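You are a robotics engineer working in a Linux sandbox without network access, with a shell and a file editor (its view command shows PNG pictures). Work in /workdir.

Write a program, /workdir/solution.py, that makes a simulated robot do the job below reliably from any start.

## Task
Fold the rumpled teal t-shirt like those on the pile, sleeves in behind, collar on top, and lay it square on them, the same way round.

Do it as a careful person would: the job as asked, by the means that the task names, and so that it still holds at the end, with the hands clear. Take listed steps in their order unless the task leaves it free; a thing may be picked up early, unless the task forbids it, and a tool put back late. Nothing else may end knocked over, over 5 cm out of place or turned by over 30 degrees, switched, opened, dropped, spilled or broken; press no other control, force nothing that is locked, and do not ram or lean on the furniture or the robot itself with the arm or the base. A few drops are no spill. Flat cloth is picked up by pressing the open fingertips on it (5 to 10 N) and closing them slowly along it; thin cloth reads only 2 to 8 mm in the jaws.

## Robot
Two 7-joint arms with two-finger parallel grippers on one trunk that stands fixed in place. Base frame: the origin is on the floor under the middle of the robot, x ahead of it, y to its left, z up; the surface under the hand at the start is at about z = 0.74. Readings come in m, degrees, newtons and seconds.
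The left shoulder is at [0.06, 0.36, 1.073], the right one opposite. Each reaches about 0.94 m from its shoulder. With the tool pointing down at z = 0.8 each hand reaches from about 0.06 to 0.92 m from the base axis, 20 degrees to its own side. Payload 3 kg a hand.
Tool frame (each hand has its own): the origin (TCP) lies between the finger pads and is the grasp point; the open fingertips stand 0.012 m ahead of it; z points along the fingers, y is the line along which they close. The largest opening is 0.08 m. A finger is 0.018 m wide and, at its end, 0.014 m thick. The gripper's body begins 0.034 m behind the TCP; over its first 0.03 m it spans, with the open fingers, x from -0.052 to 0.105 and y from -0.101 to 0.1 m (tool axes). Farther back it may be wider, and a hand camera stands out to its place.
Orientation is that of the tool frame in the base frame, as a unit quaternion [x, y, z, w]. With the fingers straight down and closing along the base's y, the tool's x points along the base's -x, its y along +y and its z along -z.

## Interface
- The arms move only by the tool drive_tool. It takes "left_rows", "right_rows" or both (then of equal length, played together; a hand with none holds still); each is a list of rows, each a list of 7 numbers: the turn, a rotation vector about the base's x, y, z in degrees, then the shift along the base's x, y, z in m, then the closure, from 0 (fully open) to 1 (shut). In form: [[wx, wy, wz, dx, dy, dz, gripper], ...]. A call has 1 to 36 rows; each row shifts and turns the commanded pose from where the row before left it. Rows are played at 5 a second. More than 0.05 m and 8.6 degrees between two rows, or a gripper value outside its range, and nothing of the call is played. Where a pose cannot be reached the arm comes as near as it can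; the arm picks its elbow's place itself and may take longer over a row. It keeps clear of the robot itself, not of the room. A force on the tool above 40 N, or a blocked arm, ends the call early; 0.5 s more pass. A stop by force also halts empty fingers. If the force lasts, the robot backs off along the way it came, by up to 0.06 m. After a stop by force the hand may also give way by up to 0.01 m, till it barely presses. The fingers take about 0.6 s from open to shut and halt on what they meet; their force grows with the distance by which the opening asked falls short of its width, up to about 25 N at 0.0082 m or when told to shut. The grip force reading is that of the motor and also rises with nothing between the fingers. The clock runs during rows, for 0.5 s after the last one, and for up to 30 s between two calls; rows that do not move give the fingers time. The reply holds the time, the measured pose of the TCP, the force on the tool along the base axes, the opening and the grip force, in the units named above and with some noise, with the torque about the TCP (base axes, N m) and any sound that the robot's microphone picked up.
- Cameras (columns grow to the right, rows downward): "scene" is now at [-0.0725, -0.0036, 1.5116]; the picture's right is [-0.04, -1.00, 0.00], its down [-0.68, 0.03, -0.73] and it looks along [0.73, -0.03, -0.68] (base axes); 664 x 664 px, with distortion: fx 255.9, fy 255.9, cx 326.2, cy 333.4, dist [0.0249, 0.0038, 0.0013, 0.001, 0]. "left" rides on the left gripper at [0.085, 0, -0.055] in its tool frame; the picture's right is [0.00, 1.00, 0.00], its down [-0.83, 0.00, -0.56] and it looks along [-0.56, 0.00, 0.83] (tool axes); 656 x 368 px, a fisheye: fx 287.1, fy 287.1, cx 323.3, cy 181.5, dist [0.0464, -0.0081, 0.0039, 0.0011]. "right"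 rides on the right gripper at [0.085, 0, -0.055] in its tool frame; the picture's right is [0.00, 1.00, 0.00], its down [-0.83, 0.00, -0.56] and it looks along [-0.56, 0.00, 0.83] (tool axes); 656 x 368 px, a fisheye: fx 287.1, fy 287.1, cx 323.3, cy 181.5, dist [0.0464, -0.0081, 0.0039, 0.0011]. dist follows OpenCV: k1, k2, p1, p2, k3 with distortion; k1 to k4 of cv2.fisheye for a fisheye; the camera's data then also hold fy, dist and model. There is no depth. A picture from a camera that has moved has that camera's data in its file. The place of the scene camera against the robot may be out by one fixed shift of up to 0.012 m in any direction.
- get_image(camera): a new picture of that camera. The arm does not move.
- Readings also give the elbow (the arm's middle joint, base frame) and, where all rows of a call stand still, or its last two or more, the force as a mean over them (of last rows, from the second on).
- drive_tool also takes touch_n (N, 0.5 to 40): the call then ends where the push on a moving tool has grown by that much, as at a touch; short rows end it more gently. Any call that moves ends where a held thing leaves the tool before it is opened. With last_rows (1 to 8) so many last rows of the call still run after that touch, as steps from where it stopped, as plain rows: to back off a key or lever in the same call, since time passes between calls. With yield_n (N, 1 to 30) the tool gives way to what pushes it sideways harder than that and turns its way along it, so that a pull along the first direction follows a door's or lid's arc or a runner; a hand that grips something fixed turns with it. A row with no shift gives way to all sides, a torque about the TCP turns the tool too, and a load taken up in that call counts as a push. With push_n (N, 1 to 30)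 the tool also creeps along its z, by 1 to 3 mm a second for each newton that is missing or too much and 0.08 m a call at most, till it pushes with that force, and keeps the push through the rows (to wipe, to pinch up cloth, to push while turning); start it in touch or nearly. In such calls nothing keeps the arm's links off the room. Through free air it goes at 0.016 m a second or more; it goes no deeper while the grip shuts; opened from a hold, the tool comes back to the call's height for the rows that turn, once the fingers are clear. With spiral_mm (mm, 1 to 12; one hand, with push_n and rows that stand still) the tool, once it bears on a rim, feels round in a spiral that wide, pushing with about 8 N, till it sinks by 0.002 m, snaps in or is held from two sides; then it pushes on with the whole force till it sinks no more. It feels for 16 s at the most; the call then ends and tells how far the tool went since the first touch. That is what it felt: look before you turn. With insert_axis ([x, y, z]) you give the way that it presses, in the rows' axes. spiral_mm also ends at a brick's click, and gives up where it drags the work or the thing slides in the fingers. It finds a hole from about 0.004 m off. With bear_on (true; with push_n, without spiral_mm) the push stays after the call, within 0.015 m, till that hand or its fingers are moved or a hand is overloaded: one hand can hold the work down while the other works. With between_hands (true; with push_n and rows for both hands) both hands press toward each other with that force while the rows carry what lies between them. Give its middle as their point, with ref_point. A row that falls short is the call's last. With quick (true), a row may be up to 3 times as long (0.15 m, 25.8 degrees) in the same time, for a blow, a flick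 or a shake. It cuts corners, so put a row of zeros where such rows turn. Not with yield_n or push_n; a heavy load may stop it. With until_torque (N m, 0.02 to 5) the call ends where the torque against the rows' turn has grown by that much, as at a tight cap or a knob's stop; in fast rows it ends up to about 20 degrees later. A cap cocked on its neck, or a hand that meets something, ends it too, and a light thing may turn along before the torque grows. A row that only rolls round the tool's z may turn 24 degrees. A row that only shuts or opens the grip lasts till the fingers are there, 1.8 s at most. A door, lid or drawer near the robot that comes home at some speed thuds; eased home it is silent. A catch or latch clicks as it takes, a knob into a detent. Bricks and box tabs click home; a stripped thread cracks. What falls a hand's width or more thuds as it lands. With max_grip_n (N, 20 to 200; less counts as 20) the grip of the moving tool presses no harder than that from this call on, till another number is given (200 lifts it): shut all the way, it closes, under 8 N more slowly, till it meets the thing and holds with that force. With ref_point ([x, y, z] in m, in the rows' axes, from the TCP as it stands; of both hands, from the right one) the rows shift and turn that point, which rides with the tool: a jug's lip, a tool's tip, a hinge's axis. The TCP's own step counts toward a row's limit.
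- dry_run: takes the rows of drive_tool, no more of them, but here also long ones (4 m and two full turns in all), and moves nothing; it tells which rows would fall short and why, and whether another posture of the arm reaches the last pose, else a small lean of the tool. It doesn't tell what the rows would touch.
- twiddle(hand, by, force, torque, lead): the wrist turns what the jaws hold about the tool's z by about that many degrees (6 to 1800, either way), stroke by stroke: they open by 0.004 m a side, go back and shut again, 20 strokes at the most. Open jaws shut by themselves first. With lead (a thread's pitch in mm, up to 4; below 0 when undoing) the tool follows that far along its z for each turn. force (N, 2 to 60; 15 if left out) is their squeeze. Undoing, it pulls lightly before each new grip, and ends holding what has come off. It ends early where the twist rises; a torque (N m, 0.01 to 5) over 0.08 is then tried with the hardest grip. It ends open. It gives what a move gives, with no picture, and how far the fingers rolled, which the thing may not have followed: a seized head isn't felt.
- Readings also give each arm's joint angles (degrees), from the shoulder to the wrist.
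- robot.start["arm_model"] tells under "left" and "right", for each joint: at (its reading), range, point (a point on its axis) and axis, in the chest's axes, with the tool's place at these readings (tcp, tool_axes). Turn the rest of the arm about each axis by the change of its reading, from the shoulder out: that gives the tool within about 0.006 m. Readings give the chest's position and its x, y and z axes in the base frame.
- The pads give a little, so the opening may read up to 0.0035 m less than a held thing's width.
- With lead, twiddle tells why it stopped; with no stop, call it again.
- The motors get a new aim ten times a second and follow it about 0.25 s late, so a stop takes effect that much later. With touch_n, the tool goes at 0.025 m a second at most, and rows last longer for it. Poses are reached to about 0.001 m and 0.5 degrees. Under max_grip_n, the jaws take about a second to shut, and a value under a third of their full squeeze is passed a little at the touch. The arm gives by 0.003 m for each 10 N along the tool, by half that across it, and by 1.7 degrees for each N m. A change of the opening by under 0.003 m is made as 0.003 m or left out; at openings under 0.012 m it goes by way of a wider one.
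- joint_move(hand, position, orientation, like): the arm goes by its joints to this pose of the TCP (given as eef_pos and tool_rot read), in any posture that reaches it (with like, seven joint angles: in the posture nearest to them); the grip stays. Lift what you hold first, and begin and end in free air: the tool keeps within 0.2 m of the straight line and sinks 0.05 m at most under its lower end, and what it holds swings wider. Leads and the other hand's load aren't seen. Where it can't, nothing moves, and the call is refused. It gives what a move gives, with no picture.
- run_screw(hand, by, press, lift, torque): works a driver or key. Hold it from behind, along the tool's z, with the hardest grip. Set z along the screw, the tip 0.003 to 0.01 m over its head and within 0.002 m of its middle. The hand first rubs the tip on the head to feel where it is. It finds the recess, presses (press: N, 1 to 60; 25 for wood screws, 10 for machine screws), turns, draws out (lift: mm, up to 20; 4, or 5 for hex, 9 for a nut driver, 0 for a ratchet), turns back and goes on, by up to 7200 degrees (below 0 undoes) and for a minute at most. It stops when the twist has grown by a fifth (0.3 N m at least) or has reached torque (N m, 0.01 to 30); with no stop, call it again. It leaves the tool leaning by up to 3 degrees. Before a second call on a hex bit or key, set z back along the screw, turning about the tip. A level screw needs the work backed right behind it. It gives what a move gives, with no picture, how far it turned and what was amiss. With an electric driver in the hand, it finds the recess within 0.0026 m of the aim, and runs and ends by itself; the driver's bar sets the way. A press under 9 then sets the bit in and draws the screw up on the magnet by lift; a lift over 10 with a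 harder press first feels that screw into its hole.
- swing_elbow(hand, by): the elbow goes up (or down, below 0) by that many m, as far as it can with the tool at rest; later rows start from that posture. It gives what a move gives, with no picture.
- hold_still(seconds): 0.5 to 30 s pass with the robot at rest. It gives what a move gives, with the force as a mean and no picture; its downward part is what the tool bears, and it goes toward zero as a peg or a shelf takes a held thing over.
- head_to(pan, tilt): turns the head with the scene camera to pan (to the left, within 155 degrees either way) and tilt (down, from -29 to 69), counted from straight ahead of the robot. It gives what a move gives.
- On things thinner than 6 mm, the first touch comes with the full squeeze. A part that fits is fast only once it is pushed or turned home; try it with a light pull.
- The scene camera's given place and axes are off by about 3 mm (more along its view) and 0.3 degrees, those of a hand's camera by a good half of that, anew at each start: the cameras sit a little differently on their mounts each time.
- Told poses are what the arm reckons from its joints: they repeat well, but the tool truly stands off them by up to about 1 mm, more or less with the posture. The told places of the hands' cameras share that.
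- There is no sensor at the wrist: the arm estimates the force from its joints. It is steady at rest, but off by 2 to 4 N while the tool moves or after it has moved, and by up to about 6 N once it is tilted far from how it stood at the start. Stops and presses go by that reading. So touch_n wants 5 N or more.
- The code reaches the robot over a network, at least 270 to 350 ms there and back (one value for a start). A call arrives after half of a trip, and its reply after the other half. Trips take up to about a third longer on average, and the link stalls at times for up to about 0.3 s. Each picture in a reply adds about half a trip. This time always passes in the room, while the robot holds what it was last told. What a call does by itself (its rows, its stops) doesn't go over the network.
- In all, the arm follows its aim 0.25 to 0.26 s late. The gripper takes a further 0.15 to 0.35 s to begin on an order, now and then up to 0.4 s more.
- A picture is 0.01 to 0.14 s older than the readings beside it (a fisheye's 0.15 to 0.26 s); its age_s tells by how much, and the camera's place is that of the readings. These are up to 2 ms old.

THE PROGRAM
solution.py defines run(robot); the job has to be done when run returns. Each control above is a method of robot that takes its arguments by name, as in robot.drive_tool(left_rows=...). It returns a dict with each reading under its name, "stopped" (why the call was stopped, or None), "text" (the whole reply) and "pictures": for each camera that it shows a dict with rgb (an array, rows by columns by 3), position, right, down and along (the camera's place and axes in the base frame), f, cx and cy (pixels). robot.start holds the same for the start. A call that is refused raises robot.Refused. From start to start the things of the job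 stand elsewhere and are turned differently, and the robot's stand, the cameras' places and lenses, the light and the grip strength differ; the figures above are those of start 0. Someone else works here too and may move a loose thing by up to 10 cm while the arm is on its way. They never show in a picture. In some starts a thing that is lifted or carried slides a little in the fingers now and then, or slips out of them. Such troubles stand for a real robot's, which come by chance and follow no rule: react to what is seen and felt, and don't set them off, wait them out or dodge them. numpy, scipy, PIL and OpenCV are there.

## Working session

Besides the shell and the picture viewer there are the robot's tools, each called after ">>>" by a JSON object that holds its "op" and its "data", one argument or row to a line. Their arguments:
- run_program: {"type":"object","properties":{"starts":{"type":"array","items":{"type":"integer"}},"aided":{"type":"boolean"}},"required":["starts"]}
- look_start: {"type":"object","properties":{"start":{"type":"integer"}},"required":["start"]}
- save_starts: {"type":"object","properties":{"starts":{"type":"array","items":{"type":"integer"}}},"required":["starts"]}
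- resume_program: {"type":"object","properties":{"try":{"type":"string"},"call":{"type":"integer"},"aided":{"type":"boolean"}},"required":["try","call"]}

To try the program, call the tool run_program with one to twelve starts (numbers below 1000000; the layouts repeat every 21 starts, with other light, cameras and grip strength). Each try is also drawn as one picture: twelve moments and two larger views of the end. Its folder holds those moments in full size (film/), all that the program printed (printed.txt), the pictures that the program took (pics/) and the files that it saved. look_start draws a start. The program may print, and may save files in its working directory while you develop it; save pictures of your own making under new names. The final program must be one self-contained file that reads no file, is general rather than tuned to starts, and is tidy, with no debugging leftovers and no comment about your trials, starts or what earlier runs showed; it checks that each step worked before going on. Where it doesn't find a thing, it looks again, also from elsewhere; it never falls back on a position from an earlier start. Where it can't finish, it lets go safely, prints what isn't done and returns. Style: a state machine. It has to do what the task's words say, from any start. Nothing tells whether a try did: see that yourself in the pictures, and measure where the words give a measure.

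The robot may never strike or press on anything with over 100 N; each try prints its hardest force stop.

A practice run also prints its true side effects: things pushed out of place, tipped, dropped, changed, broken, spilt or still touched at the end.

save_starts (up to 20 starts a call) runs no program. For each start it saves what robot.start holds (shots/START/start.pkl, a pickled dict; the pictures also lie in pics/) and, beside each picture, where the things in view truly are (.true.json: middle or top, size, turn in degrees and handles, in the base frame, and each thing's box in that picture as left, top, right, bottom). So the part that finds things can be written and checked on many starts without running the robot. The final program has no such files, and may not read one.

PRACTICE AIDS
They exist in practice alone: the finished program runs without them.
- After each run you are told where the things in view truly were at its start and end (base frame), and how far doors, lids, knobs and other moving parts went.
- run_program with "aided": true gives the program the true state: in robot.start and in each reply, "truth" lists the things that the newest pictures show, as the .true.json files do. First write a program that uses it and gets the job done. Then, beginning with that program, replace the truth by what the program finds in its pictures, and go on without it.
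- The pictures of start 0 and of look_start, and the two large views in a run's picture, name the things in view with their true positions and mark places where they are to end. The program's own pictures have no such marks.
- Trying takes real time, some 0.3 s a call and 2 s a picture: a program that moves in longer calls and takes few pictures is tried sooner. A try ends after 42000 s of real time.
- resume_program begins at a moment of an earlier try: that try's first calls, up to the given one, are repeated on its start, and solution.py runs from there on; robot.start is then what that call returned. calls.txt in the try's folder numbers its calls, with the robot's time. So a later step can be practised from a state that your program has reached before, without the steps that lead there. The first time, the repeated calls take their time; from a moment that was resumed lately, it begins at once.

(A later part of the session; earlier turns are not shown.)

>>> {"op": "run_program", "data": {
  "starts": [0,1,2,3,4,5,6,7,8,9,10,11],
  "aided": true
}}

```text
start 0: the program ran to its end; ended at 67 s after 26 calls; force stops 0; side effects: school tee is still touched; picture: runs/004_start0/film.png
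truly, at the start (base frame, m): teal school t-shirt middle [0.711, 0.084, 0.766], its own corners (two of the hem, then the upper outer ends) [[0.727, 0.074, 0.741], [0.704, 0.137, 0.741], [0.689, 0.176, 0.745], [0.763, 0.0, 0.741]], the middle of its top edge [0.731, 0.197, 0.741], 24% lying open; suede brush middle [0.583, -0.375, 0.76], turned 0.0 degrees; folded school t-shirt middle [0.801, 0.487, 0.771], turned -89.0 degrees; folded school t-shirt middle [0.799, 0.49, 0.75], turned -91.0 degrees; dubbin pot middle [0.533, -0.47, 0.762], turned -80.0 degrees
truly, at the end (base frame, m): teal school t-shirt middle [0.64, 0.094, 1.109], its own corners (two of the hem, then the upper outer ends) [[0.684, 0.076, 0.917], [0.64, 0.101, 0.921], [0.596, 0.033, 1.081], [0.63, 0.182, 1.069]], the middle of its top edge [0.607, 0.116, 1.281], 13% lying open; dubbin pot middle [0.533, -0.47, 0.762], turned -80.0 degrees; suede brush middle [0.583, -0.375, 0.76], turned 0.0 degrees; bootlace box middle [0.633, -0.47, 0.755], turned -5.0 degrees; small brown carton left bottom flap middle [0.541, -0.645, 0.748], turned to 0.0 degrees (shut 90.0, open 0.0); small brown carton front bottom flap middle [0.537, -0.68, 0.742], turned to 0.0 degrees (shut 90.0, open 0.0); small brown carton left wall middle [0.623, -0.645, 0.748], turned to 2.0 degrees (shut 90.0, open 0.0); label feeder middle [0.794, -0.44, 0.777], turned -90.0 degrees
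truly, parts that move: small brown carton left bottom flap turns from 90 (shut) to 0 (open) degrees: 0 at the start, 0 to 0 on the way, 0 at the end; small brown carton front bottom flap turns from 90 (shut) to 0 (open) degrees: 0 at the start, 0 to 0 on the way, 0 at the end; small brown carton left wall turns from 90 (shut) to 0 (open) degrees: 2 at the start, 2 to 2 on the way, 2 at the end
lane 0 wall 1798523010.1290176
0 [0.6498, 0.3297, 0.7521] [-0.6, -0.2, 1.5] 0.08
0.25 [0.6504, 0.3298, 0.7522] [-0.5, 0.4, 0.5] 0.06
0.5 [0.6497, 0.3303, 0.7521] [-0.4, 0.7, 0.4] 0.04
0.75 [0.6501, 0.3295, 0.7521] [-0.1, -0.8, 0.4] 0.02
1 [0.6504, 0.3306, 0.7524] [-1.2, 1.4, 1.2] 0.0
p [0.728527   0.18302757] yaw -100.0369024539635 dist 0.6915544771533385 tilt 0.0
above          t=52.1 real=153 l [0.729, 0.183, 0.787] F[-0.1, 0.2, 0.1] w0.0402 | r [0.42, -0.35, 1.0] F[-1.8, -0.8, 1.6] w0.0800  neck ([0.732, 0.2, 0.741], [[0.727, 0.074, 0.741], [0.704, 0.137, 0.741], [0.689, 0.176, 0.745], [0.763, 0.0, 0.741]], 0.24)
down           t=54.7 real=248 l [0.729, 0.183, 0.759] F[-0.6, 0.9, 3.4] w0.0402 | r [0.42, -0.349, 1.0] F[-1.7, -0.6, 1.7] w0.0800 stopped in row 5 (left hand): the force on the tool changed by as much as was asked; the commanded pose now lies on the row's line, as far along as the tool got neck ([0.735, 0.205, 0.745], [[0.727, 0.074, 0.741], [0.704, 0.137, 0.741], [0.69, 0.176, 0.741], [0.763, 0.0, 0.741]], 0.24)
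shut           t=62.2 real=517 l [0.729, 0.183, 0.758] F[-0.3, 1.3, 6.6] w0.0076 | r [0.42, -0.349, 1.0] F[-1.7, -0.6, 1.6] w0.0800  neck ([0.737, 0.205, 0.747], [[0.727, 0.074, 0.741], [0.704, 0.136, 0.741], [0.693, 0.175, 0.741], [0.763, 0.0, 0.741]], 0.24)
lift           t=65.9 real=602 l [0.619, 0.1, 1.297] F[-0.7, 1.2, -2.2] w0.0036 | r [0.42, -0.349, 1.0] F[-0.6, -0.1, 1.0] w0.0800  neck ([0.606, 0.116, 1.281], [[0.689, 0.087, 0.917], [0.639, 0.105, 0.921], [0.593, 0.028, 1.083], [0.623, 0.183, 1.07]], 0.13)
end            t=65.9 real=619 l [0.619, 0.1, 1.297] F[-0.7, 1.2, -2.2] w0.0036 | r [0.42, -0.349, 1.0] F[-0.6, -0.1, 1.0] w0.0800  neck ([0.606, 0.116, 1.281], [[0.689, 0.087, 0.917], [0.639, 0.105, 0.921], [0.593, 0.028, 1.083], [0.623, 0.183, 1.07]], 0.13)
wall 1798523628.9785292

start 1: the program ran to its end; ended at 65 s after 26 calls; force stops 0; side effects: school tee is still touched; picture: runs/004_start1/film.png
truly, at the start (base frame, m): teal school t-shirt middle [0.69, 0.098, 0.766], its own corners (two of the hem, then the upper outer ends) [[0.703, 0.085, 0.741], [0.696, 0.151, 0.741], [0.691, 0.193, 0.745], [0.72, 0.004, 0.741]], the middle of its top edge [0.737, 0.203, 0.741], 24% lying open; suede brush middle [0.533, -0.325, 0.76], turned 0.0 degrees; dubbin pot middle [0.483, -0.42, 0.762], turned -80.0 degrees; bootlace box middle [0.583, -0.42, 0.755], turned -5.0 degrees; label feeder middle [0.744, -0.39, 0.777], turned -90.0 degrees
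truly, at the end (base frame, m): teal school t-shirt middle [0.638, 0.085, 1.113], its own corners (two of the hem, then the upper outer ends) [[0.626, 0.045, 0.898], [0.672, 0.09, 0.937], [0.648, 0.138, 1.14], [0.703, 0.062, 1.031]], the middle of its top edge [0.652, 0.13, 1.265], 10% lying open; dubbin pot middle [0.483, -0.42, 0.762], turned -80.0 degrees; suede brush middle [0.533, -0.325, 0.76], turned 0.0 degrees; bootlace box middle [0.583, -0.42, 0.755], turned -5.0 degrees; small brown carton left bottom flap middle [0.49, -0.595, 0.748], turned to 0.0 degrees (shut 90.0, open 0.0); small brown carton left wall middle [0.573, -0.595, 0.748], turned to 2.0 degrees (shut 90.0, open 0.0); small brown carton front bottom flap middle [0.486, -0.63, 0.742], turned to 0.0 degrees (shut 90.0, open 0.0); label feeder middle [0.744, -0.39, 0.777], turned -90.0 degrees; small brown carton middle [0.573, -0.63, 0.742], turned -90.0 degrees; small brown carton left top flap middle [0.655, -0.595, 0.748], turned to 0.0 degrees (shut 90.0, open 0.0); small brown carton front top flap middle [0.659, -0.63, 0.742], turned to 0.0 degrees (shut 90.0, open 0.0)
truly, parts that move: small brown carton left bottom flap turns from 90 (shut) to 0 (open) degrees: 0 at the start, 0 to 0 on the way, 0 at the end; small brown carton left wall turns from 90 (shut) to 0 (open) degrees: 2 at the start, 2 to 2 on the way, 2 at the end; small brown carton front bottom flap turns from 90 (shut) to 0 (open) degrees: 0 at the start, 0 to 0 on the way, 0 at the end; small brown carton left top flap turns from 90 (shut) to 0 (open) degrees: 0 at the start, 0 to 0 on the way, 0 at the end; small brown carton front top flap turns from 90 (shut) to 0 (open) degrees: 0 at the start, 0 to 0 on the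 way, 0 at the end
lane 1 wall 1798523012.7572675
0 [0.6507, 0.3308, 0.7517] [-0.5, -0.5, 0.2] 0.08
0.25 [0.6498, 0.3297, 0.7521] [1.8, -1.0, 0.0] 0.0601
0.5 [0.6502, 0.3299, 0.7521] [-0.6, 0.5, 1.0] 0.0402
0.75 [0.6494, 0.3303, 0.7518] [1.6, -2.8, 1.9] 0.0199
1 [0.6502, 0.3301, 0.7518] [1.4, -1.2, -0.1] 0.0
p [0.68086653 0.18659748] yaw 5.885801460693017 dist 0.6446267788029767 tilt 0.0
above          t=50.2 real=152 l [0.681, 0.186, 0.786] F[2.5, -2.0, -1.4] w0.0402 | r [0.42, -0.35, 1.0] F[0.3, -0.9, 1.1] w0.0800  neck ([0.737, 0.203, 0.741], [[0.703, 0.085, 0.741], [0.696, 0.151, 0.741], [0.691, 0.193, 0.745], [0.72, 0.004, 0.741]], 0.24)
down           t=52.4 real=237 l [0.681, 0.186, 0.764] F[2.8, -1.5, 2.6] w0.0406 | r [0.42, -0.35, 1.0] F[0.8, -1.4, 0.9] w0.0800 stopped in row 4 (left hand): the force on the tool changed by as much as was asked; the commanded pose now lies on the row's line, as far along as the tool got neck ([0.737, 0.204, 0.741], [[0.703, 0.085, 0.741], [0.696, 0.151, 0.741], [0.692, 0.195, 0.742], [0.72, 0.004, 0.741]], 0.24)
shut           t=60.3 real=562 l [0.682, 0.185, 0.762] F[0.1, -1.4, 7.0] w0.0082 | r [0.42, -0.35, 1.0] F[0.4, -1.6, 0.8] w0.0800  neck ([0.733, 0.214, 0.742], [[0.703, 0.088, 0.741], [0.695, 0.161, 0.74], [0.693, 0.191, 0.741], [0.72, 0.004, 0.741]], 0.24)
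lift           t=63.6 real=628 l [0.619, 0.102, 1.297] F[1.5, 0.7, -0.7] w0.0074 | r [0.42, -0.35, 1.0] F[0.3, -1.0, -0.1] w0.0800  neck ([0.653, 0.13, 1.265], [[0.624, 0.043, 0.898], [0.673, 0.086, 0.937], [0.649, 0.138, 1.14], [0.701, 0.06, 1.031]], 0.1)
end            t=63.6 real=643 l [0.619, 0.102, 1.297] F[1.5, 0.7, -0.7] w0.0074 | r [0.42, -0.35, 1.0] F[0.3, -1.0, -0.1] w0.0800  neck ([0.653, 0.13, 1.265], [[0.624, 0.043, 0.898], [0.673, 0.086, 0.937], [0.649, 0.138, 1.14], [0.701, 0.06, 1.031]], 0.1)
wall 1798523655.8466074

start 2: the program ran to its end; ended at 21 s after 10 calls; force stops 0; side effects: school tee is still touched; picture: runs/004_start2/film.png
truly, at the start (base frame, m): teal school t-shirt middle [0.709, -0.014, 0.766], its own corners (two of the hem, then the upper outer ends) [[0.724, -0.025, 0.741], [0.707, 0.04, 0.741], [0.695, 0.08, 0.745], [0.753, -0.102, 0.741]], the middle of its top edge [0.739, 0.097, 0.741], 24% lying open; suede brush middle [0.533, -0.425, 0.76], turned 0.0 degrees; folded school t-shirt middle [0.751, 0.437, 0.771], turned -89.0 degrees; label feeder middle [0.744, -0.49, 0.777], turned -90.0 degrees; folded school t-shirt middle [0.749, 0.44, 0.75], turned -91.0 degrees; bootlace box middle [0.583, -0.52, 0.755], turned -5.0 degrees
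truly, at the end (base frame, m): teal school t-shirt middle [0.639, 0.094, 1.051], its own corners (two of the hem, then the upper outer ends) [[0.65, 0.19, 1.105], [0.625, 0.133, 1.245], [0.652, 0.178, 0.953], [0.574, 0.022, 0.865]], the middle of its top edge [0.703, 0.144, 0.906], 15% lying open; suede brush middle [0.533, -0.425, 0.76], turned 0.0 degrees; dubbin pot middle [0.483, -0.52, 0.762], turned -80.0 degrees; bootlace box middle [0.583, -0.52, 0.755], turned -5.0 degrees; label feeder middle [0.744, -0.49, 0.777], turned -90.0 degrees; small brown carton left bottom flap middle [0.49, -0.695, 0.748], turned to 0.0 degrees (shut 90.0, open 0.0)
truly, parts that move: small brown carton left bottom flap turns from 90 (shut) to 0 (open) degrees: 0 at the start, 0 to 0 on the way, 0 at the end
lane 2 wall 1798523068.8673282
p [0.64624628 0.04902595] yaw -45.12400730831058 dist 0.6636185390239172 tilt 0.0
above          t=10.4 real=66 l [0.645, 0.048, 0.785] F[2.3, 0.1, 1.4] w0.0400 | r [0.42, -0.349, 0.999] F[-0.8, -2.1, 0.0] w0.0799  neck ([0.739, 0.097, 0.741], [[0.724, -0.025, 0.741], [0.707, 0.04, 0.741], [0.695, 0.08, 0.745], [0.753, -0.102, 0.741]], 0.24)
down           t=12.8 real=145 l [0.646, 0.048, 0.759] F[0.8, 2.0, 5.1] w0.0400 | r [0.42, -0.349, 0.999] F[-0.9, -1.8, -0.3] w0.0799 stopped in row 5 (left hand): the force on the tool changed by as much as was asked; the commanded pose now lies on the row's line, as far along as the tool got neck ([0.739, 0.097, 0.741], [[0.724, -0.025, 0.741], [0.707, 0.04, 0.741], [0.695, 0.081, 0.744], [0.753, -0.102, 0.741]], 0.24)
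shut           t=16.5 real=288 l [0.647, 0.049, 0.757] F[0.0, 3.1, 6.7] w0.0034 | r [0.42, -0.349, 0.999] F[-0.9, -1.8, -0.4] w0.0799  neck ([0.739, 0.097, 0.741], [[0.724, -0.025, 0.741], [0.701, 0.037, 0.741], [0.678, 0.074, 0.745], [0.753, -0.102, 0.741]], 0.23)
lift           t=19.8 real=385 l [0.62, 0.1, 1.298] F[2.6, 0.2, 3.6] w0.0032 | r [0.421, -0.349, 0.999] F[-0.5, -1.9, 0.2] w0.0799  neck ([0.723, 0.134, 0.908], [[0.65, 0.197, 1.107], [0.627, 0.133, 1.244], [0.66, 0.18, 0.953], [0.576, 0.03, 0.863]], 0.15)
end            t=19.8 real=406 l [0.62, 0.1, 1.298] F[2.6, 0.2, 3.6] w0.0032 | r [0.421, -0.349, 0.999] F[-0.5, -1.9, 0.2] w0.0799  neck ([0.723, 0.134, 0.908], [[0.65, 0.197, 1.107], [0.627, 0.133, 1.244], [0.66, 0.18, 0.953], [0.576, 0.03, 0.863]], 0.15)
wall 1798523474.8121176

start 3: the program ran to its end; ended at 22 s after 10 calls; force stops 0; side effects: school tee is still touched; picture: runs/004_start3/film.png
truly, at the start (base frame, m): teal school t-shirt middle [0.695, 0.164, 0.766], its own corners (two of the hem, then the upper outer ends) [[0.714, 0.165, 0.741], [0.66, 0.204, 0.741], [0.625, 0.228, 0.745], [0.785, 0.124, 0.741]], the middle of its top edge [0.648, 0.269, 0.741], 24% lying open; suede brush middle [0.533, -0.325, 0.76], turned 0.0 degrees; dubbin pot middle [0.483, -0.42, 0.762], turned -80.0 degrees; folded school t-shirt middle [0.751, 0.537, 0.771], turned -89.0 degrees; bootlace box middle [0.583, -0.42, 0.755], turned -5.0 degrees; folded school t-shirt middle [0.749, 0.54, 0.75], turned -91.0 degrees; label feeder middle [0.744, -0.39, 0.777], turned -90.0 degrees
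truly, at the end (base frame, m): teal school t-shirt middle [0.642, 0.09, 1.092], its own corners (two of the hem, then the upper outer ends) [[0.604, 0.133, 1.139], [0.582, 0.108, 1.189], [0.623, 0.114, 0.951], [0.668, 0.018, 0.928]], the middle of its top edge [0.587, 0.143, 0.941], 12% lying open; dubbin pot middle [0.483, -0.42, 0.762], turned -80.0 degrees; suede brush middle [0.533, -0.325, 0.76], turned 0.0 degrees; bootlace box middle [0.583, -0.42, 0.755], turned -5.0 degrees; small brown carton left bottom flap middle [0.49, -0.595, 0.748], turned to 0.0 degrees (shut 90.0, open 0.0); small brown carton left wall middle [0.573, -0.595, 0.748], turned to 2.0 degrees (shut 90.0, open 0.0); small brown carton front bottom flap middle [0.486, -0.63, 0.742], turned to 0.0 degrees (shut 90.0, open 0.0); label feeder middle [0.744, -0.39, 0.777], turned -90.0 degrees; small brown carton middle [0.573, -0.63, 0.742], turned -90.0 degrees; small brown carton left top flap middle [0.655, -0.595, 0.748], turned to 0.0 degrees (shut 90.0, open 0.0); small brown carton front top flap middle [0.659, -0.63, 0.742], turned to 0.0 degrees (shut 90.0, open 0.0)
truly, parts that move: small brown carton left bottom flap turns from 90 (shut) to 0 (open) degrees: 0 at the start, 0 to 0 on the way, 0 at the end; small brown carton left wall turns from 90 (shut) to 0 (open) degrees: 2 at the start, 2 to 2 on the way, 2 at the end; small brown carton front bottom flap turns from 90 (shut) to 0 (open) degrees: 0 at the start, 0 to 0 on the way, 0 at the end; small brown carton left top flap turns from 90 (shut) to 0 (open) degrees: 0 at the start, 0 to 0 on the way, 0 at the end; small brown carton front top flap turns from 90 (shut) to 0 (open) degrees: 0 at the start, 0 to 0 on the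 way, 0 at the end
lane 3 wall 1798523064.9360988
p [0.61371177 0.12761384] yaw -65.88580146069307 dist 0.6004998379938803 tilt 0.0
above          t=9.6 real=35 l [0.614, 0.128, 0.785] F[-0.9, -0.6, 2.0] w0.0399 | r [0.42, -0.35, 1.0] F[-1.1, 1.2, -0.7] w0.0801  neck ([0.648, 0.269, 0.741], [[0.714, 0.165, 0.741], [0.66, 0.204, 0.741], [0.625, 0.228, 0.745], [0.785, 0.124, 0.741]], 0.24)
down           t=11.9 real=119 l [0.615, 0.127, 0.759] F[-0.4, 0.3, 2.6] w0.0402 | r [0.42, -0.35, 1.0] F[-1.4, 0.8, -2.1] w0.0801 stopped in row 5 (left hand): the force on the tool changed by as much as was asked; the commanded pose now lies on the row's line, as far along as the tool got neck ([0.648, 0.269, 0.741], [[0.714, 0.165, 0.741], [0.659, 0.204, 0.741], [0.625, 0.228, 0.745], [0.785, 0.124, 0.741]], 0.24)
shut           t=17.5 real=364 l [0.614, 0.127, 0.758] F[-0.6, 2.0, 5.6] w0.0036 | r [0.42, -0.35, 1.0] F[-1.5, 0.9, -2.1] w0.0801  neck ([0.643, 0.272, 0.742], [[0.71, 0.164, 0.741], [0.65, 0.199, 0.741], [0.615, 0.222, 0.745], [0.785, 0.124, 0.741]], 0.24)
lift           t=20.9 real=462 l [0.62, 0.101, 1.297] F[0.6, 0.9, -1.3] w0.0036 | r [0.421, -0.35, 1.0] F[-1.7, 2.2, 0.4] w0.0801  neck ([0.593, 0.171, 0.946], [[0.601, 0.132, 1.14], [0.581, 0.111, 1.19], [0.605, 0.123, 0.956], [0.673, 0.033, 0.926]], 0.13)
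end            t=20.9 real=482 l [0.62, 0.101, 1.297] F[0.6, 0.9, -1.3] w0.0036 | r [0.421, -0.35, 1.0] F[-1.7, 2.2, 0.4] w0.0801  neck ([0.593, 0.171, 0.946], [[0.601, 0.132, 1.14], [0.581, 0.111, 1.19], [0.605, 0.123, 0.956], [0.673, 0.033, 0.926]], 0.13)
wall 1798523547.4229565

start 4: the program ran to its end; ended at 23 s after 10 calls; force stops 0; side effects: school tee is still touched; picture: runs/004_start4/film.png
truly, at the start (base frame, m): teal school t-shirt middle [0.669, 0.072, 0.766], its own corners (two of the hem, then the upper outer ends) [[0.683, 0.059, 0.741], [0.675, 0.125, 0.741], [0.669, 0.167, 0.745], [0.701, -0.021, 0.741]], the middle of its top edge [0.714, 0.178, 0.741], 24% lying open; suede brush middle [0.533, -0.325, 0.76], turned 0.0 degrees; label feeder middle [0.744, -0.39, 0.777], turned -90.0 degrees; bootlace box middle [0.583, -0.42, 0.755], turned -5.0 degrees; dubbin pot middle [0.483, -0.42, 0.762], turned -80.0 degrees
truly, at the end (base frame, m): teal school t-shirt middle [0.642, 0.087, 1.142], its own corners (two of the hem, then the upper outer ends) [[0.669, 0.096, 1.138], [0.696, 0.136, 1.168], [0.666, 0.116, 1.022], [0.576, 0.08, 0.975]], the middle of its top edge [0.738, 0.1, 1.036], 13% lying open; dubbin pot middle [0.483, -0.42, 0.762], turned -80.0 degrees; suede brush middle [0.533, -0.325, 0.76], turned 0.0 degrees; bootlace box middle [0.583, -0.42, 0.755], turned -5.0 degrees; small brown carton left bottom flap middle [0.49, -0.595, 0.748], turned to 0.0 degrees (shut 90.0, open 0.0); small brown carton left wall middle [0.573, -0.595, 0.748], turned to 2.0 degrees (shut 90.0, open 0.0); small brown carton front bottom flap middle [0.486, -0.63, 0.742], turned to 0.0 degrees (shut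 90.0, open 0.0); label feeder middle [0.744, -0.39, 0.777], turned -90.0 degrees; small brown carton middle [0.573, -0.63, 0.742], turned -90.0 degrees; small brown carton left top flap middle [0.655, -0.595, 0.748], turned to 0.0 degrees (shut 90.0, open 0.0); small brown carton front top flap middle [0.659, -0.63, 0.742], turned to 0.0 degrees (shut 90.0, open 0.0)
truly, parts that move: small brown carton left bottom flap turns from 90 (shut) to 0 (open) degrees: 0 at the start, 0 to 0 on the way, 0 at the end; small brown carton left wall turns from 90 (shut) to 0 (open) degrees: 2 at the start, 2 to 2 on the way, 2 at the end; small brown carton front bottom flap turns from 90 (shut) to 0 (open) degrees: 0 at the start, 0 to 0 on the way, 0 at the end; small brown carton left top flap turns from 90 (shut) to 0 (open) degrees: 0 at the start, 0 to 0 on the way, 0 at the end; small brown carton front top flap turns from 90 (shut) to 0 (open) degrees: 0 at the start, 0 to 0 on the way, 0 at the end
lane 4 wall 1798523011.628101
p [0.58442288 0.06161913] yaw 6.997403406642206 dist 0.6033659774862938 tilt 0.0
above          t=8.3 real=58 l [0.584, 0.062, 0.784] F[-0.8, 1.6, -0.4] w0.0399 | r [0.42, -0.35, 1.0] F[0.3, -1.4, -1.2] w0.0799  neck ([0.714, 0.178, 0.741], [[0.683, 0.059, 0.741], [0.675, 0.125, 0.741], [0.669, 0.167, 0.745], [0.701, -0.021, 0.741]], 0.24)
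down           t=10.6 real=157 l [0.585, 0.062, 0.76] F[1.5, 1.3, -0.1] w0.0400 | r [0.42, -0.35, 1.0] F[-0.5, -1.3, -1.1] w0.0799 stopped in row 4 (left hand): the force on the tool changed by as much as was asked; the commanded pose now lies on the row's line, as far along as the tool got neck ([0.714, 0.181, 0.742], [[0.683, 0.059, 0.741], [0.674, 0.125, 0.741], [0.668, 0.167, 0.745], [0.701, -0.021, 0.741]], 0.23)
shut           t=18.3 real=488 l [0.585, 0.061, 0.758] F[-1.5, 2.0, 8.4] w0.0076 | r [0.42, -0.35, 1.0] F[-0.1, -1.4, -1.3] w0.0799  neck ([0.714, 0.181, 0.742], [[0.683, 0.059, 0.741], [0.67, 0.124, 0.741], [0.665, 0.167, 0.745], [0.701, -0.021, 0.741]], 0.23)
lift           t=21.6 real=571 l [0.619, 0.101, 1.296] F[1.6, -1.3, -2.1] w0.0043 | r [0.42, -0.351, 0.999] F[0.2, -0.6, -1.4] w0.0799  neck ([0.741, 0.085, 1.036], [[0.67, 0.097, 1.139], [0.696, 0.137, 1.169], [0.673, 0.119, 1.023], [0.571, 0.095, 0.977]], 0.13)
end            t=21.6 real=592 l [0.619, 0.101, 1.296] F[1.6, -1.3, -2.1] w0.0043 | r [0.42, -0.351, 0.999] F[0.2, -0.6, -1.4] w0.0799  neck ([0.741, 0.085, 1.036], [[0.67, 0.097, 1.139], [0.696, 0.137, 1.169], [0.673, 0.119, 1.023], [0.571, 0.095, 0.977]], 0.13)
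wall 1798523603.5154207

start 5: the program ran to its end; ended at 19 s after 10 calls; force stops 0; side effects: none; picture: runs/004_start5/film.png
truly, at the start (base frame, m): teal school t-shirt middle [0.658, 0.116, 0.766], its own corners (two of the hem, then the upper outer ends) [[0.676, 0.11, 0.741], [0.64, 0.166, 0.741], [0.616, 0.201, 0.745], [0.727, 0.045, 0.741]], the middle of its top edge [0.653, 0.231, 0.741], 24% lying open; folded school t-shirt middle [0.751, 0.487, 0.771], turned -89.0 degrees; suede brush middle [0.533, -0.375, 0.76], turned 0.0 degrees; folded school t-shirt middle [0.749, 0.49, 0.75], turned -91.0 degrees; dubbin pot middle [0.483, -0.47, 0.762], turned -80.0 degrees; bootlace box middle [0.583, -0.47, 0.755], turned -5.0 degrees; label feeder middle [0.744, -0.44, 0.777], turned -90.0 degrees
truly, at the end (base frame, m): teal school t-shirt middle [0.655, 0.11, 0.762], its own corners (two of the hem, then the upper outer ends) [[0.675, 0.11, 0.741], [0.638, 0.163, 0.741], [0.616, 0.198, 0.746], [0.728, 0.043, 0.741]], the middle of its top edge [0.648, 0.229, 0.741], 25% lying open; suede brush middle [0.533, -0.375, 0.76], turned 0.0 degrees; dubbin pot middle [0.483, -0.47, 0.762], turned -80.0 degrees; bootlace box middle [0.583, -0.47, 0.755], turned -5.0 degrees; small brown carton left bottom flap middle [0.49, -0.645, 0.748], turned to 0.0 degrees (shut 90.0, open 0.0); label feeder middle [0.744, -0.44, 0.777], turned -90.0 degrees; small brown carton left wall middle [0.573, -0.645, 0.748], turned to 2.0 degrees (shut 90.0, open 0.0); small brown carton front bottom flap middle [0.486, -0.68, 0.742], turned to 0.0 degrees (shut 90.0, open 0.0); small brown carton middle [0.573, -0.68, 0.742], turned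 -90.0 degrees
truly, parts that move: small brown carton left bottom flap turns from 90 (shut) to 0 (open) degrees: 0 at the start, 0 to 0 on the way, 0 at the end; small brown carton left wall turns from 90 (shut) to 0 (open) degrees: 2 at the start, 2 to 2 on the way, 2 at the end; small brown carton front bottom flap turns from 90 (shut) to 0 (open) degrees: 0 at the start, 0 to 0 on the way, 0 at the end
lane 5 wall 1798523068.9539056
p [0.61820871 0.03959565] yaw -27.510447078000823 dist 0.6436271477682215 tilt 0.0
above          t=8.4 real=45 l [0.62, 0.04, 0.786] F[0.1, 0.7, 2.1] w0.0400 | r [0.42, -0.351, 1.0] F[1.8, 0.7, -0.2] w0.0800  neck ([0.652, 0.233, 0.741], [[0.676, 0.11, 0.741], [0.64, 0.166, 0.741], [0.616, 0.201, 0.745], [0.727, 0.045, 0.741]], 0.24)
down           t=10.6 real=149 l [0.619, 0.04, 0.768] F[0.5, 0.1, 3.5] w0.0400 | r [0.42, -0.35, 1.0] F[1.8, 1.1, 0.1] w0.0800 stopped in row 4 (left hand): the force on the tool changed by as much as was asked; the commanded pose now lies on the row's line, as far along as the tool got neck ([0.649, 0.234, 0.742], [[0.676, 0.11, 0.741], [0.64, 0.166, 0.741], [0.616, 0.2, 0.746], [0.727, 0.045, 0.741]], 0.24)
shut           t=14.2 real=338 l [0.619, 0.041, 0.763] F[0.6, 1.7, 7.1] w0.0000 | r [0.42, -0.35, 1.0] F[2.0, 1.3, 0.1] w0.0800  neck ([0.647, 0.23, 0.742], [[0.675, 0.11, 0.741], [0.638, 0.163, 0.741], [0.615, 0.197, 0.747], [0.727, 0.043, 0.741]], 0.24)
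lift           t=17.7 real=401 l [0.619, 0.1, 1.298] F[-0.1, 2.7, 0.4] w0.0000 | r [0.42, -0.35, 1.0] F[1.3, 0.6, 0.2] w0.0800  neck ([0.648, 0.229, 0.741], [[0.675, 0.11, 0.741], [0.638, 0.163, 0.741], [0.616, 0.198, 0.746], [0.728, 0.043, 0.741]], 0.25)
end            t=17.7 real=408 l [0.619, 0.1, 1.298] F[-0.1, 2.7, 0.4] w0.0000 | r [0.42, -0.35, 1.0] F[1.3, 0.6, 0.2] w0.0800  neck ([0.648, 0.229, 0.741], [[0.675, 0.11, 0.741], [0.638, 0.163, 0.741], [0.616, 0.198, 0.746], [0.728, 0.043, 0.741]], 0.25)
wall 1798523476.5908616

start 6: the program ran to its end; ended at 25 s after 10 calls; force stops 0; side effects: school tee is still touched; picture: runs/004_start6/film.png
truly, at the start (base frame, m): teal school t-shirt middle [0.727, 0.164, 0.766], its own corners (two of the hem, then the upper outer ends) [[0.744, 0.157, 0.741], [0.714, 0.216, 0.741], [0.695, 0.254, 0.745], [0.788, 0.087, 0.741]], the middle of its top edge [0.734, 0.279, 0.741], 24% lying open; suede brush middle [0.583, -0.325, 0.76], turned 0.0 degrees; label feeder middle [0.794, -0.39, 0.777], turned -90.0 degrees; bootlace box middle [0.633, -0.42, 0.755], turned -5.0 degrees; folded school t-shirt middle [0.801, 0.537, 0.771], turned -89.0 degrees; dubbin pot middle [0.533, -0.42, 0.762], turned -80.0 degrees
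truly, at the end (base frame, m): teal school t-shirt middle [0.598, 0.107, 1.127], its own corners (two of the hem, then the upper outer ends) [[0.639, 0.085, 1.168], [0.594, 0.018, 1.012], [0.613, 0.124, 0.92], [0.67, 0.112, 1.114]], the middle of its top edge [0.573, 0.158, 1.037], 13% lying open; dubbin pot middle [0.533, -0.42, 0.762], turned -80.0 degrees; suede brush middle [0.583, -0.325, 0.76], turned 0.0 degrees; bootlace box middle [0.633, -0.42, 0.755], turned -5.0 degrees; small brown carton left bottom flap middle [0.541, -0.595, 0.748], turned to 0.0 degrees (shut 90.0, open 0.0); small brown carton front bottom flap middle [0.537, -0.63, 0.742], turned to 0.0 degrees (shut 90.0, open 0.0); small brown carton left wall middle [0.623, -0.595, 0.748], turned to 2.0 degrees (shut 90.0, open 0.0); small brown carton middle [0.623, -0.63, 0.742], turned -90.0 degrees; label feeder middle [0.794, -0.39, 0.777], turned -90.0 degrees
truly, parts that move: small brown carton left bottom flap turns from 90 (shut) to 0 (open) degrees: 0 at the start, 0 to 0 on the way, 0 at the end; small brown carton front bottom flap turns from 90 (shut) to 0 (open) degrees: 0 at the start, 0 to 0 on the way, 0 at the end; small brown carton left wall turns from 90 (shut) to 0 (open) degrees: 2 at the start, 2 to 2 on the way, 2 at the end
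lane 6 wall 1798523069.0937977
p [0.72147193 0.07318165] yaw -93.48327146899771 dist 0.7209784169944018 tilt 0.0
above          t=10.1 real=42 l [0.722, 0.073, 0.786] F[-1.0, 0.9, 1.2] w0.0399 | r [0.419, -0.35, 1.0] F[-0.2, 0.5, 3.2] w0.0802  neck ([0.734, 0.279, 0.741], [[0.744, 0.157, 0.741], [0.714, 0.216, 0.741], [0.695, 0.254, 0.745], [0.788, 0.087, 0.741]], 0.24)
down           t=12.5 real=132 l [0.722, 0.073, 0.756] F[-1.4, -1.4, 3.4] w0.0399 | r [0.42, -0.35, 1.0] F[-0.3, 0.1, 2.0] w0.0802 stopped in row 5 (left hand): the force on the tool changed by as much as was asked; the commanded pose now lies on the row's line, as far along as the tool got neck ([0.734, 0.279, 0.741], [[0.744, 0.157, 0.741], [0.714, 0.216, 0.741], [0.695, 0.253, 0.746], [0.788, 0.087, 0.741]], 0.24)
shut           t=20.5 real=439 l [0.722, 0.073, 0.755] F[-1.1, -0.9, 7.1] w0.0072 | r [0.419, -0.35, 1.0] F[-0.4, 0.2, 2.1] w0.0802  neck ([0.735, 0.279, 0.742], [[0.744, 0.157, 0.741], [0.714, 0.216, 0.741], [0.695, 0.253, 0.746], [0.788, 0.087, 0.741]], 0.24)
lift           t=23.9 real=526 l [0.619, 0.1, 1.298] F[-0.7, -1.6, -1.5] w0.0046 | r [0.42, -0.35, 1.0] F[1.2, 0.6, 2.1] w0.0802  neck ([0.56, 0.159, 1.038], [[0.638, 0.087, 1.168], [0.593, 0.019, 1.012], [0.608, 0.13, 0.92], [0.667, 0.114, 1.112]], 0.14)
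end            t=23.9 real=543 l [0.619, 0.1, 1.298] F[-0.7, -1.6, -1.5] w0.0046 | r [0.42, -0.35, 1.0] F[1.2, 0.6, 2.1] w0.0802  neck ([0.56, 0.159, 1.038], [[0.638, 0.087, 1.168], [0.593, 0.019, 1.012], [0.608, 0.13, 0.92], [0.667, 0.114, 1.112]], 0.14)
wall 1798523612.4383965

start 7: the program ran to its end; ended at 20 s after 10 calls; force stops 0; side effects: school tee is still touched; picture: runs/004_start7/film.png
truly, at the start (base frame, m): teal school t-shirt middle [0.712, -0.005, 0.766], its own corners (two of the hem, then the upper outer ends) [[0.73, -0.011, 0.741], [0.693, 0.045, 0.741], [0.669, 0.08, 0.745], [0.782, -0.075, 0.741]], the middle of its top edge [0.705, 0.11, 0.741], 24% lying open; suede brush middle [0.583, -0.425, 0.76], turned 0.0 degrees; folded school t-shirt middle [0.801, 0.437, 0.771], turned -89.0 degrees; dubbin pot middle [0.533, -0.52, 0.762], turned -80.0 degrees; bootlace box middle [0.633, -0.52, 0.755], turned -5.0 degrees; folded school t-shirt middle [0.799, 0.44, 0.75], turned -91.0 degrees; label feeder middle [0.794, -0.49, 0.777], turned -90.0 degrees
truly, at the end (base frame, m): teal school t-shirt middle [0.639, 0.105, 1.064], its own corners (two of the hem, then the upper outer ends) [[0.572, 0.059, 1.023], [0.631, 0.131, 0.857], [0.656, 0.118, 0.849], [0.645, 0.095, 1.271]], the middle of its top edge [0.694, 0.131, 1.062], 13% lying open; suede brush middle [0.583, -0.425, 0.76], turned 0.0 degrees; dubbin pot middle [0.533, -0.52, 0.762], turned -80.0 degrees; bootlace box middle [0.633, -0.52, 0.755], turned -5.0 degrees; small brown carton left bottom flap middle [0.54, -0.695, 0.748], turned to 0.0 degrees (shut 90.0, open 0.0)
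truly, parts that move: small brown carton left bottom flap turns from 90 (shut) to 0 (open) degrees: 0 at the start, 0 to 0 on the way, 0 at the end
lane 7 wall 1798523013.2918804
p [ 0.76568532 -0.08616114] yaw 33.483271468997714 dist 0.8348961198688605 tilt 20.0
above          t=8.8 real=69 l [0.766, -0.086, 0.785] F[0.6, 0.7, 0.7] w0.0401 | r [0.42, -0.35, 1.001] F[-2.6, -0.5, -3.2] w0.0801  neck ([0.706, 0.11, 0.742], [[0.73, -0.011, 0.741], [0.693, 0.045, 0.741], [0.669, 0.08, 0.746], [0.782, -0.075, 0.741]], 0.24)
down           t=10.8 real=178 l [0.766, -0.086, 0.768] F[0.9, 0.1, 3.6] w0.0399 | r [0.419, -0.35, 1.001] F[-2.9, -0.1, -3.1] w0.0801 stopped in row 4 (left hand): the force on the tool changed by as much as was asked; the commanded pose now lies on the row's line, as far along as the tool got neck ([0.706, 0.11, 0.742], [[0.732, -0.008, 0.741], [0.693, 0.045, 0.741], [0.669, 0.08, 0.746], [0.785, -0.078, 0.741]], 0.24)
shut           t=15.2 real=418 l [0.77, -0.089, 0.76] F[-0.9, 0.5, 8.8] w0.0032 | r [0.419, -0.35, 1.001] F[-2.8, -0.2, -3.0] w0.0801  neck ([0.708, 0.109, 0.742], [[0.734, -0.008, 0.741], [0.693, 0.045, 0.741], [0.671, 0.079, 0.747], [0.791, -0.078, 0.741]], 0.24)
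lift           t=18.6 real=531 l [0.62, 0.101, 1.294] F[1.3, 0.4, -3.3] w0.0029 | r [0.42, -0.35, 1.001] F[-1.4, -0.2, -2.3] w0.0801  neck ([0.694, 0.123, 1.06], [[0.569, 0.065, 1.023], [0.634, 0.134, 0.857], [0.657, 0.116, 0.848], [0.645, 0.095, 1.27]], 0.12)
end            t=18.6 real=551 l [0.62, 0.101, 1.294] F[1.3, 0.4, -3.3] w0.0029 | r [0.42, -0.35, 1.001] F[-1.4, -0.2, -2.3] w0.0801  neck ([0.694, 0.123, 1.06], [[0.569, 0.065, 1.023], [0.634, 0.134, 0.857], [0.657, 0.116, 0.848], [0.645, 0.095, 1.27]], 0.12)
wall 1798523564.467729

start 8: the program ran to its end; ended at 19 s after 10 calls; force stops 0; side effects: school tee is still touched; picture: runs/004_start8/film.png
truly, at the start (base frame, m): teal school t-shirt middle [0.687, -0.037, 0.766], its own corners (two of the hem, then the upper outer ends) [[0.703, -0.047, 0.741], [0.679, 0.016, 0.741], [0.663, 0.055, 0.745], [0.74, -0.12, 0.741]], the middle of its top edge [0.704, 0.076, 0.741], 24% lying open; suede brush middle [0.533, -0.425, 0.76], turned 0.0 degrees; folded school t-shirt middle [0.751, 0.437, 0.771], turned -89.0 degrees; folded school t-shirt middle [0.749, 0.44, 0.75], turned -91.0 degrees; bootlace box middle [0.583, -0.52, 0.755], turned -5.0 degrees; dubbin pot middle [0.483, -0.52, 0.762], turned -80.0 degrees; label feeder middle [0.744, -0.49, 0.777], turned -90.0 degrees
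truly, at the end (base frame, m): teal school t-shirt middle [0.602, 0.112, 1.087], its own corners (two of the hem, then the upper outer ends) [[0.647, 0.052, 1.017], [0.558, 0.089, 0.87], [0.562, 0.129, 0.898], [0.642, 0.092, 1.232]], the middle of its top edge [0.64, 0.152, 1.109], 12% lying open; suede brush middle [0.533, -0.425, 0.76], turned 0.0 degrees; dubbin pot middle [0.483, -0.52, 0.762], turned -80.0 degrees; bootlace box middle [0.583, -0.52, 0.755], turned -5.0 degrees; label feeder middle [0.744, -0.49, 0.777], turned -90.0 degrees; small brown carton left bottom flap middle [0.49, -0.695, 0.748], turned to 0.0 degrees (shut 90.0, open 0.0)
truly, parts that move: small brown carton left bottom flap turns from 90 (shut) to 0 (open) degrees: 0 at the start, 0 to 0 on the way, 0 at the end
lane 8 wall 1798523069.1202009
p [ 0.76502826 -0.09919011] yaw -38.555558243412804 dist 0.8413800587623673 tilt 20.0
above          t=9.1 real=42 l [0.765, -0.098, 0.786] F[0.0, -0.7, -1.2] w0.0397 | r [0.42, -0.35, 1.0] F[-1.0, -1.7, -0.1] w0.0800  neck ([0.704, 0.076, 0.741], [[0.703, -0.047, 0.741], [0.679, 0.016, 0.741], [0.663, 0.055, 0.745], [0.74, -0.12, 0.741]], 0.24)
down           t=11.4 real=130 l [0.765, -0.1, 0.761] F[-2.1, 1.3, 1.2] w0.0397 | r [0.42, -0.35, 1.0] F[-1.1, -2.2, 0.1] w0.0800 stopped in row 5 (left hand): the force on the tool changed by as much as was asked; the commanded pose now lies on the row's line, as far along as the tool got neck ([0.704, 0.076, 0.741], [[0.703, -0.047, 0.741], [0.679, 0.016, 0.741], [0.663, 0.055, 0.745], [0.743, -0.125, 0.74]], 0.24)
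shut           t=13.9 real=238 l [0.766, -0.1, 0.759] F[-2.3, -0.4, 6.2] w0.0023 | r [0.42, -0.35, 1.0] F[-0.9, -2.1, 0.0] w0.0800  neck ([0.705, 0.076, 0.742], [[0.703, -0.046, 0.741], [0.679, 0.016, 0.741], [0.662, 0.055, 0.746], [0.754, -0.114, 0.74]], 0.24)
lift           t=17.3 real=365 l [0.62, 0.101, 1.296] F[-1.7, 0.4, -1.4] w0.0023 | r [0.42, -0.35, 1.0] F[-1.6, -1.2, 0.1] w0.0800  neck ([0.636, 0.159, 1.109], [[0.648, 0.053, 1.017], [0.56, 0.083, 0.87], [0.56, 0.124, 0.898], [0.643, 0.093, 1.231]], 0.12)
end            t=17.3 real=388 l [0.62, 0.101, 1.296] F[-1.7, 0.4, -1.4] w0.0023 | r [0.42, -0.35, 1.0] F[-1.6, -1.2, 0.1] w0.0800  neck ([0.636, 0.159, 1.109], [[0.648, 0.053, 1.017], [0.56, 0.083, 0.87], [0.56, 0.124, 0.898], [0.643, 0.093, 1.231]], 0.12)
wall 1798523457.1093035

start 9: the program ran to its end; ended at 21 s after 10 calls; force stops 0; side effects: school tee is still touched; picture: runs/004_start9/film.png
truly, at the start (base frame, m): teal school t-shirt middle [0.655, 0.017, 0.766], its own corners (two of the hem, then the upper outer ends) [[0.673, 0.013, 0.741], [0.631, 0.065, 0.741], [0.604, 0.097, 0.745], [0.731, -0.046, 0.741]], the middle of its top edge [0.637, 0.131, 0.741], 24% lying open; folded school t-shirt middle [0.751, 0.437, 0.771], turned -89.0 degrees; suede brush middle [0.533, -0.425, 0.76], turned 0.0 degrees; folded school t-shirt middle [0.749, 0.44, 0.75], turned -91.0 degrees; dubbin pot middle [0.483, -0.52, 0.762], turned -80.0 degrees; bootlace box middle [0.583, -0.52, 0.755], turned -5.0 degrees
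truly, at the end (base frame, m): teal school t-shirt middle [0.637, 0.095, 1.1], its own corners (two of the hem, then the upper outer ends) [[0.719, 0.074, 1.017], [0.624, 0.064, 0.883], [0.602, 0.083, 0.918], [0.692, 0.127, 1.216]], the middle of its top edge [0.573, 0.142, 1.14], 14% lying open; suede brush middle [0.533, -0.425, 0.76], turned 0.0 degrees; dubbin pot middle [0.483, -0.52, 0.762], turned -80.0 degrees; bootlace box middle [0.583, -0.52, 0.755], turned -5.0 degrees; label feeder middle [0.744, -0.49, 0.777], turned -90.0 degrees; small brown carton left bottom flap middle [0.49, -0.695, 0.748], turned to 0.0 degrees (shut 90.0, open 0.0)
truly, parts that move: small brown carton left bottom flap turns from 90 (shut) to 0 (open) degrees: 0 at the start, 0 to 0 on the way, 0 at the end
lane 9 wall 1798523010.324145
p [0.71895653 0.0270984 ] yaw -81.0273733851036 dist 0.7382731081618775 tilt 0.0
above          t=10.3 real=69 l [0.719, 0.027, 0.785] F[-0.3, 0.5, 0.8] w0.0406 | r [0.42, -0.35, 1.0] F[0.7, 0.5, 1.8] w0.0801  neck ([0.638, 0.129, 0.742], [[0.674, 0.016, 0.741], [0.631, 0.065, 0.741], [0.604, 0.097, 0.746], [0.731, -0.046, 0.741]], 0.25)
down           t=12.4 real=183 l [0.719, 0.027, 0.769] F[-0.3, 0.9, 3.1] w0.0398 | r [0.42, -0.35, 1.0] F[0.4, -0.3, 2.6] w0.0801 stopped in row 4 (left hand): the force on the tool changed by as much as was asked; the commanded pose now lies on the row's line, as far along as the tool got neck ([0.639, 0.129, 0.746], [[0.675, 0.016, 0.741], [0.631, 0.065, 0.741], [0.603, 0.097, 0.746], [0.732, -0.046, 0.741]], 0.25)
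shut           t=16.2 real=386 l [0.719, 0.027, 0.763] F[-1.4, 1.3, 6.4] w0.0028 | r [0.42, -0.35, 1.0] F[0.5, -0.4, 2.5] w0.0801  neck ([0.643, 0.141, 0.742], [[0.676, 0.016, 0.741], [0.631, 0.065, 0.741], [0.603, 0.097, 0.746], [0.735, -0.047, 0.741]], 0.25)
lift           t=19.6 real=488 l [0.62, 0.101, 1.296] F[0.4, 0.2, -1.8] w0.0028 | r [0.42, -0.35, 1.0] F[-1.4, 0.4, 1.3] w0.0801  neck ([0.573, 0.139, 1.139], [[0.717, 0.072, 1.016], [0.615, 0.066, 0.883], [0.596, 0.084, 0.918], [0.691, 0.126, 1.215]], 0.14)
end            t=19.6 real=509 l [0.62, 0.101, 1.296] F[0.4, 0.2, -1.8] w0.0028 | r [0.42, -0.35, 1.0] F[-1.4, 0.4, 1.3] w0.0801  neck ([0.573, 0.139, 1.139], [[0.717, 0.072, 1.016], [0.615, 0.066, 0.883], [0.596, 0.084, 0.918], [0.691, 0.126, 1.215]], 0.14)
wall 1798523519.7786133

start 10: the program ran to its end; ended at 28 s after 10 calls; force stops 0; side effects: school tee is still touched; picture: runs/004_start10/film.png
truly, at the start (base frame, m): teal school t-shirt middle [0.711, -0.034, 0.766], its own corners (two of the hem, then the upper outer ends) [[0.726, -0.045, 0.741], [0.711, 0.02, 0.741], [0.7, 0.061, 0.745], [0.753, -0.123, 0.741]], the middle of its top edge [0.744, 0.076, 0.741], 24% lying open; suede brush middle [0.583, -0.425, 0.76], turned 0.0 degrees; label feeder middle [0.794, -0.49, 0.777], turned -90.0 degrees; bootlace box middle [0.633, -0.52, 0.755], turned -5.0 degrees; dubbin pot middle [0.533, -0.52, 0.762], turned -80.0 degrees
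truly, at the end (base frame, m): teal school t-shirt middle [0.6, 0.107, 1.106], its own corners (two of the hem, then the upper outer ends) [[0.549, 0.111, 0.969], [0.601, 0.12, 0.912], [0.621, 0.131, 0.991], [0.555, 0.052, 1.123]], the middle of its top edge [0.651, 0.13, 1.171], 13% lying open; suede brush middle [0.583, -0.425, 0.76], turned 0.0 degrees; dubbin pot middle [0.533, -0.52, 0.762], turned -80.0 degrees; bootlace box middle [0.633, -0.52, 0.755], turned -5.0 degrees; small brown carton left bottom flap middle [0.54, -0.695, 0.748], turned to 0.0 degrees (shut 90.0, open 0.0)
truly, parts that move: small brown carton left bottom flap turns from 90 (shut) to 0 (open) degrees: 0 at the start, 0 to 0 on the way, 0 at the end
lane 10 wall 1798523059.2425303
p [ 0.77235831 -0.01949465] yaw 13.300755766006375 dist 0.8071372614850125 tilt 12.998041519754377
above          t=8.5 real=40 l [0.773, -0.019, 0.787] F[-0.2, -0.1, -0.8] w0.0401 | r [0.42, -0.349, 1.0] F[1.2, -1.5, 1.6] w0.0800  neck ([0.745, 0.075, 0.741], [[0.726, -0.045, 0.741], [0.711, 0.02, 0.741], [0.7, 0.061, 0.745], [0.753, -0.123, 0.741]], 0.24)
down           t=10.7 real=146 l [0.772, -0.02, 0.763] F[2.7, -0.5, 0.5] w0.0401 | r [0.42, -0.349, 1.0] F[1.6, -0.8, 2.0] w0.0800 stopped in row 4 (left hand): the force on the tool changed by as much as was asked; the commanded pose now lies on the row's line, as far along as the tool got neck ([0.746, 0.075, 0.741], [[0.726, -0.045, 0.741], [0.71, 0.02, 0.741], [0.7, 0.061, 0.746], [0.753, -0.123, 0.741]], 0.24)
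shut           t=23.7 real=610 l [0.775, -0.02, 0.759] F[-0.4, -0.8, 7.2] w0.0019 | r [0.42, -0.349, 1.0] F[1.6, -0.7, 2.0] w0.0800  neck ([0.76, 0.065, 0.742], [[0.726, -0.045, 0.741], [0.711, 0.018, 0.741], [0.702, 0.059, 0.746], [0.751, -0.129, 0.741]], 0.24)
lift           t=27.1 real=656 l [0.618, 0.1, 1.295] F[0.1, 1.6, -4.4] w0.0017 | r [0.42, -0.349, 1.0] F[0.9, 0.0, 2.1] w0.0800  neck ([0.648, 0.134, 1.172], [[0.546, 0.113, 0.969], [0.596, 0.126, 0.912], [0.618, 0.138, 0.991], [0.555, 0.053, 1.123]], 0.13)
end            t=27.1 real=667 l [0.618, 0.1, 1.295] F[0.1, 1.6, -4.4] w0.0017 | r [0.42, -0.349, 1.0] F[0.9, 0.0, 2.1] w0.0800  neck ([0.648, 0.134, 1.172], [[0.546, 0.113, 0.969], [0.596, 0.126, 0.912], [0.618, 0.138, 0.991], [0.555, 0.053, 1.123]], 0.13)
wall 1798523725.775715

start 11: the program ran to its end; ended at 23 s after 10 calls; force stops 0; side effects: school tee is still touched; picture: runs/004_start11/film.png
truly, at the start (base frame, m): teal school t-shirt middle [0.703, 0.033, 0.766], its own corners (two of the hem, then the upper outer ends) [[0.718, 0.022, 0.741], [0.703, 0.087, 0.741], [0.693, 0.128, 0.745], [0.744, -0.057, 0.741]], the middle of its top edge [0.737, 0.143, 0.741], 24% lying open; suede brush middle [0.583, -0.425, 0.76], turned 0.0 degrees; label feeder middle [0.794, -0.49, 0.777], turned -90.0 degrees; bootlace box middle [0.633, -0.52, 0.755], turned -5.0 degrees; dubbin pot middle [0.533, -0.52, 0.762], turned -80.0 degrees
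truly, at the end (base frame, m): teal school t-shirt middle [0.62, 0.099, 1.115], its own corners (two of the hem, then the upper outer ends) [[0.652, 0.075, 0.934], [0.597, 0.101, 0.904], [0.558, 0.124, 1.036], [0.697, 0.102, 1.134]], the middle of its top edge [0.62, 0.136, 1.262], 11% lying open; suede brush middle [0.583, -0.425, 0.76], turned 0.0 degrees; dubbin pot middle [0.533, -0.52, 0.762], turned -80.0 degrees; bootlace box middle [0.633, -0.52, 0.755], turned -5.0 degrees; small brown carton left bottom flap middle [0.54, -0.695, 0.748], turned to 0.0 degrees (shut 90.0, open 0.0)
truly, parts that move: small brown carton left bottom flap turns from 90 (shut) to 0 (open) degrees: 0 at the start, 0 to 0 on the way, 0 at the end
lane 11 wall 1798523013.4136157
p [0.7718875  0.09684436] yaw -47.17590361574685 dist 0.7589695000541682 tilt 0.0
above          t=8.9 real=61 l [0.772, 0.097, 0.785] F[-0.1, 0.8, 1.7] w0.0399 | r [0.42, -0.35, 1.0] F[-2.6, 0.7, 1.3] w0.0801  neck ([0.738, 0.141, 0.741], [[0.718, 0.022, 0.741], [0.703, 0.087, 0.741], [0.692, 0.128, 0.745], [0.744, -0.057, 0.741]], 0.24)
down           t=11.3 real=176 l [0.773, 0.096, 0.759] F[-0.3, 1.5, 2.2] w0.0399 | r [0.42, -0.35, 1.0] F[-2.0, -0.1, 1.8] w0.0801 stopped in row 5 (left hand): the force on the tool changed by as much as was asked; the commanded pose now lies on the row's line, as far along as the tool got neck ([0.741, 0.143, 0.741], [[0.718, 0.022, 0.741], [0.701, 0.087, 0.741], [0.691, 0.129, 0.746], [0.744, -0.056, 0.741]], 0.24)
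shut           t=19.1 real=510 l [0.773, 0.096, 0.758] F[-2.6, 0.4, 6.4] w0.0029 | r [0.42, -0.35, 1.0] F[-2.0, 0.0, 1.8] w0.0801  neck ([0.754, 0.153, 0.742], [[0.718, 0.022, 0.741], [0.701, 0.087, 0.741], [0.69, 0.13, 0.746], [0.745, -0.056, 0.741]], 0.25)
lift           t=22.3 real=587 l [0.62, 0.101, 1.296] F[-0.1, 0.2, -0.3] w0.0029 | r [0.42, -0.35, 1.0] F[-1.5, -1.4, 1.1] w0.0801  neck ([0.62, 0.136, 1.262], [[0.65, 0.076, 0.934], [0.593, 0.102, 0.904], [0.549, 0.124, 1.037], [0.696, 0.104, 1.134]], 0.12)
end            t=22.3 real=601 l [0.62, 0.101, 1.296] F[-0.1, 0.2, -0.3] w0.0029 | r [0.42, -0.35, 1.0] F[-1.5, -1.4, 1.1] w0.0801  neck ([0.62, 0.136, 1.262], [[0.65, 0.076, 0.934], [0.593, 0.102, 0.904], [0.549, 0.124, 1.037], [0.696, 0.104, 1.134]], 0.12)
wall 1798523614.5563362
```

```bash
cd /workdir; ls runs
```

```text
003_start0
004_start0
004_start1
004_start10
004_start11
004_start2
004_start3
004_start4
004_start5
004_start6
004_start7
004_start8
004_start9
```

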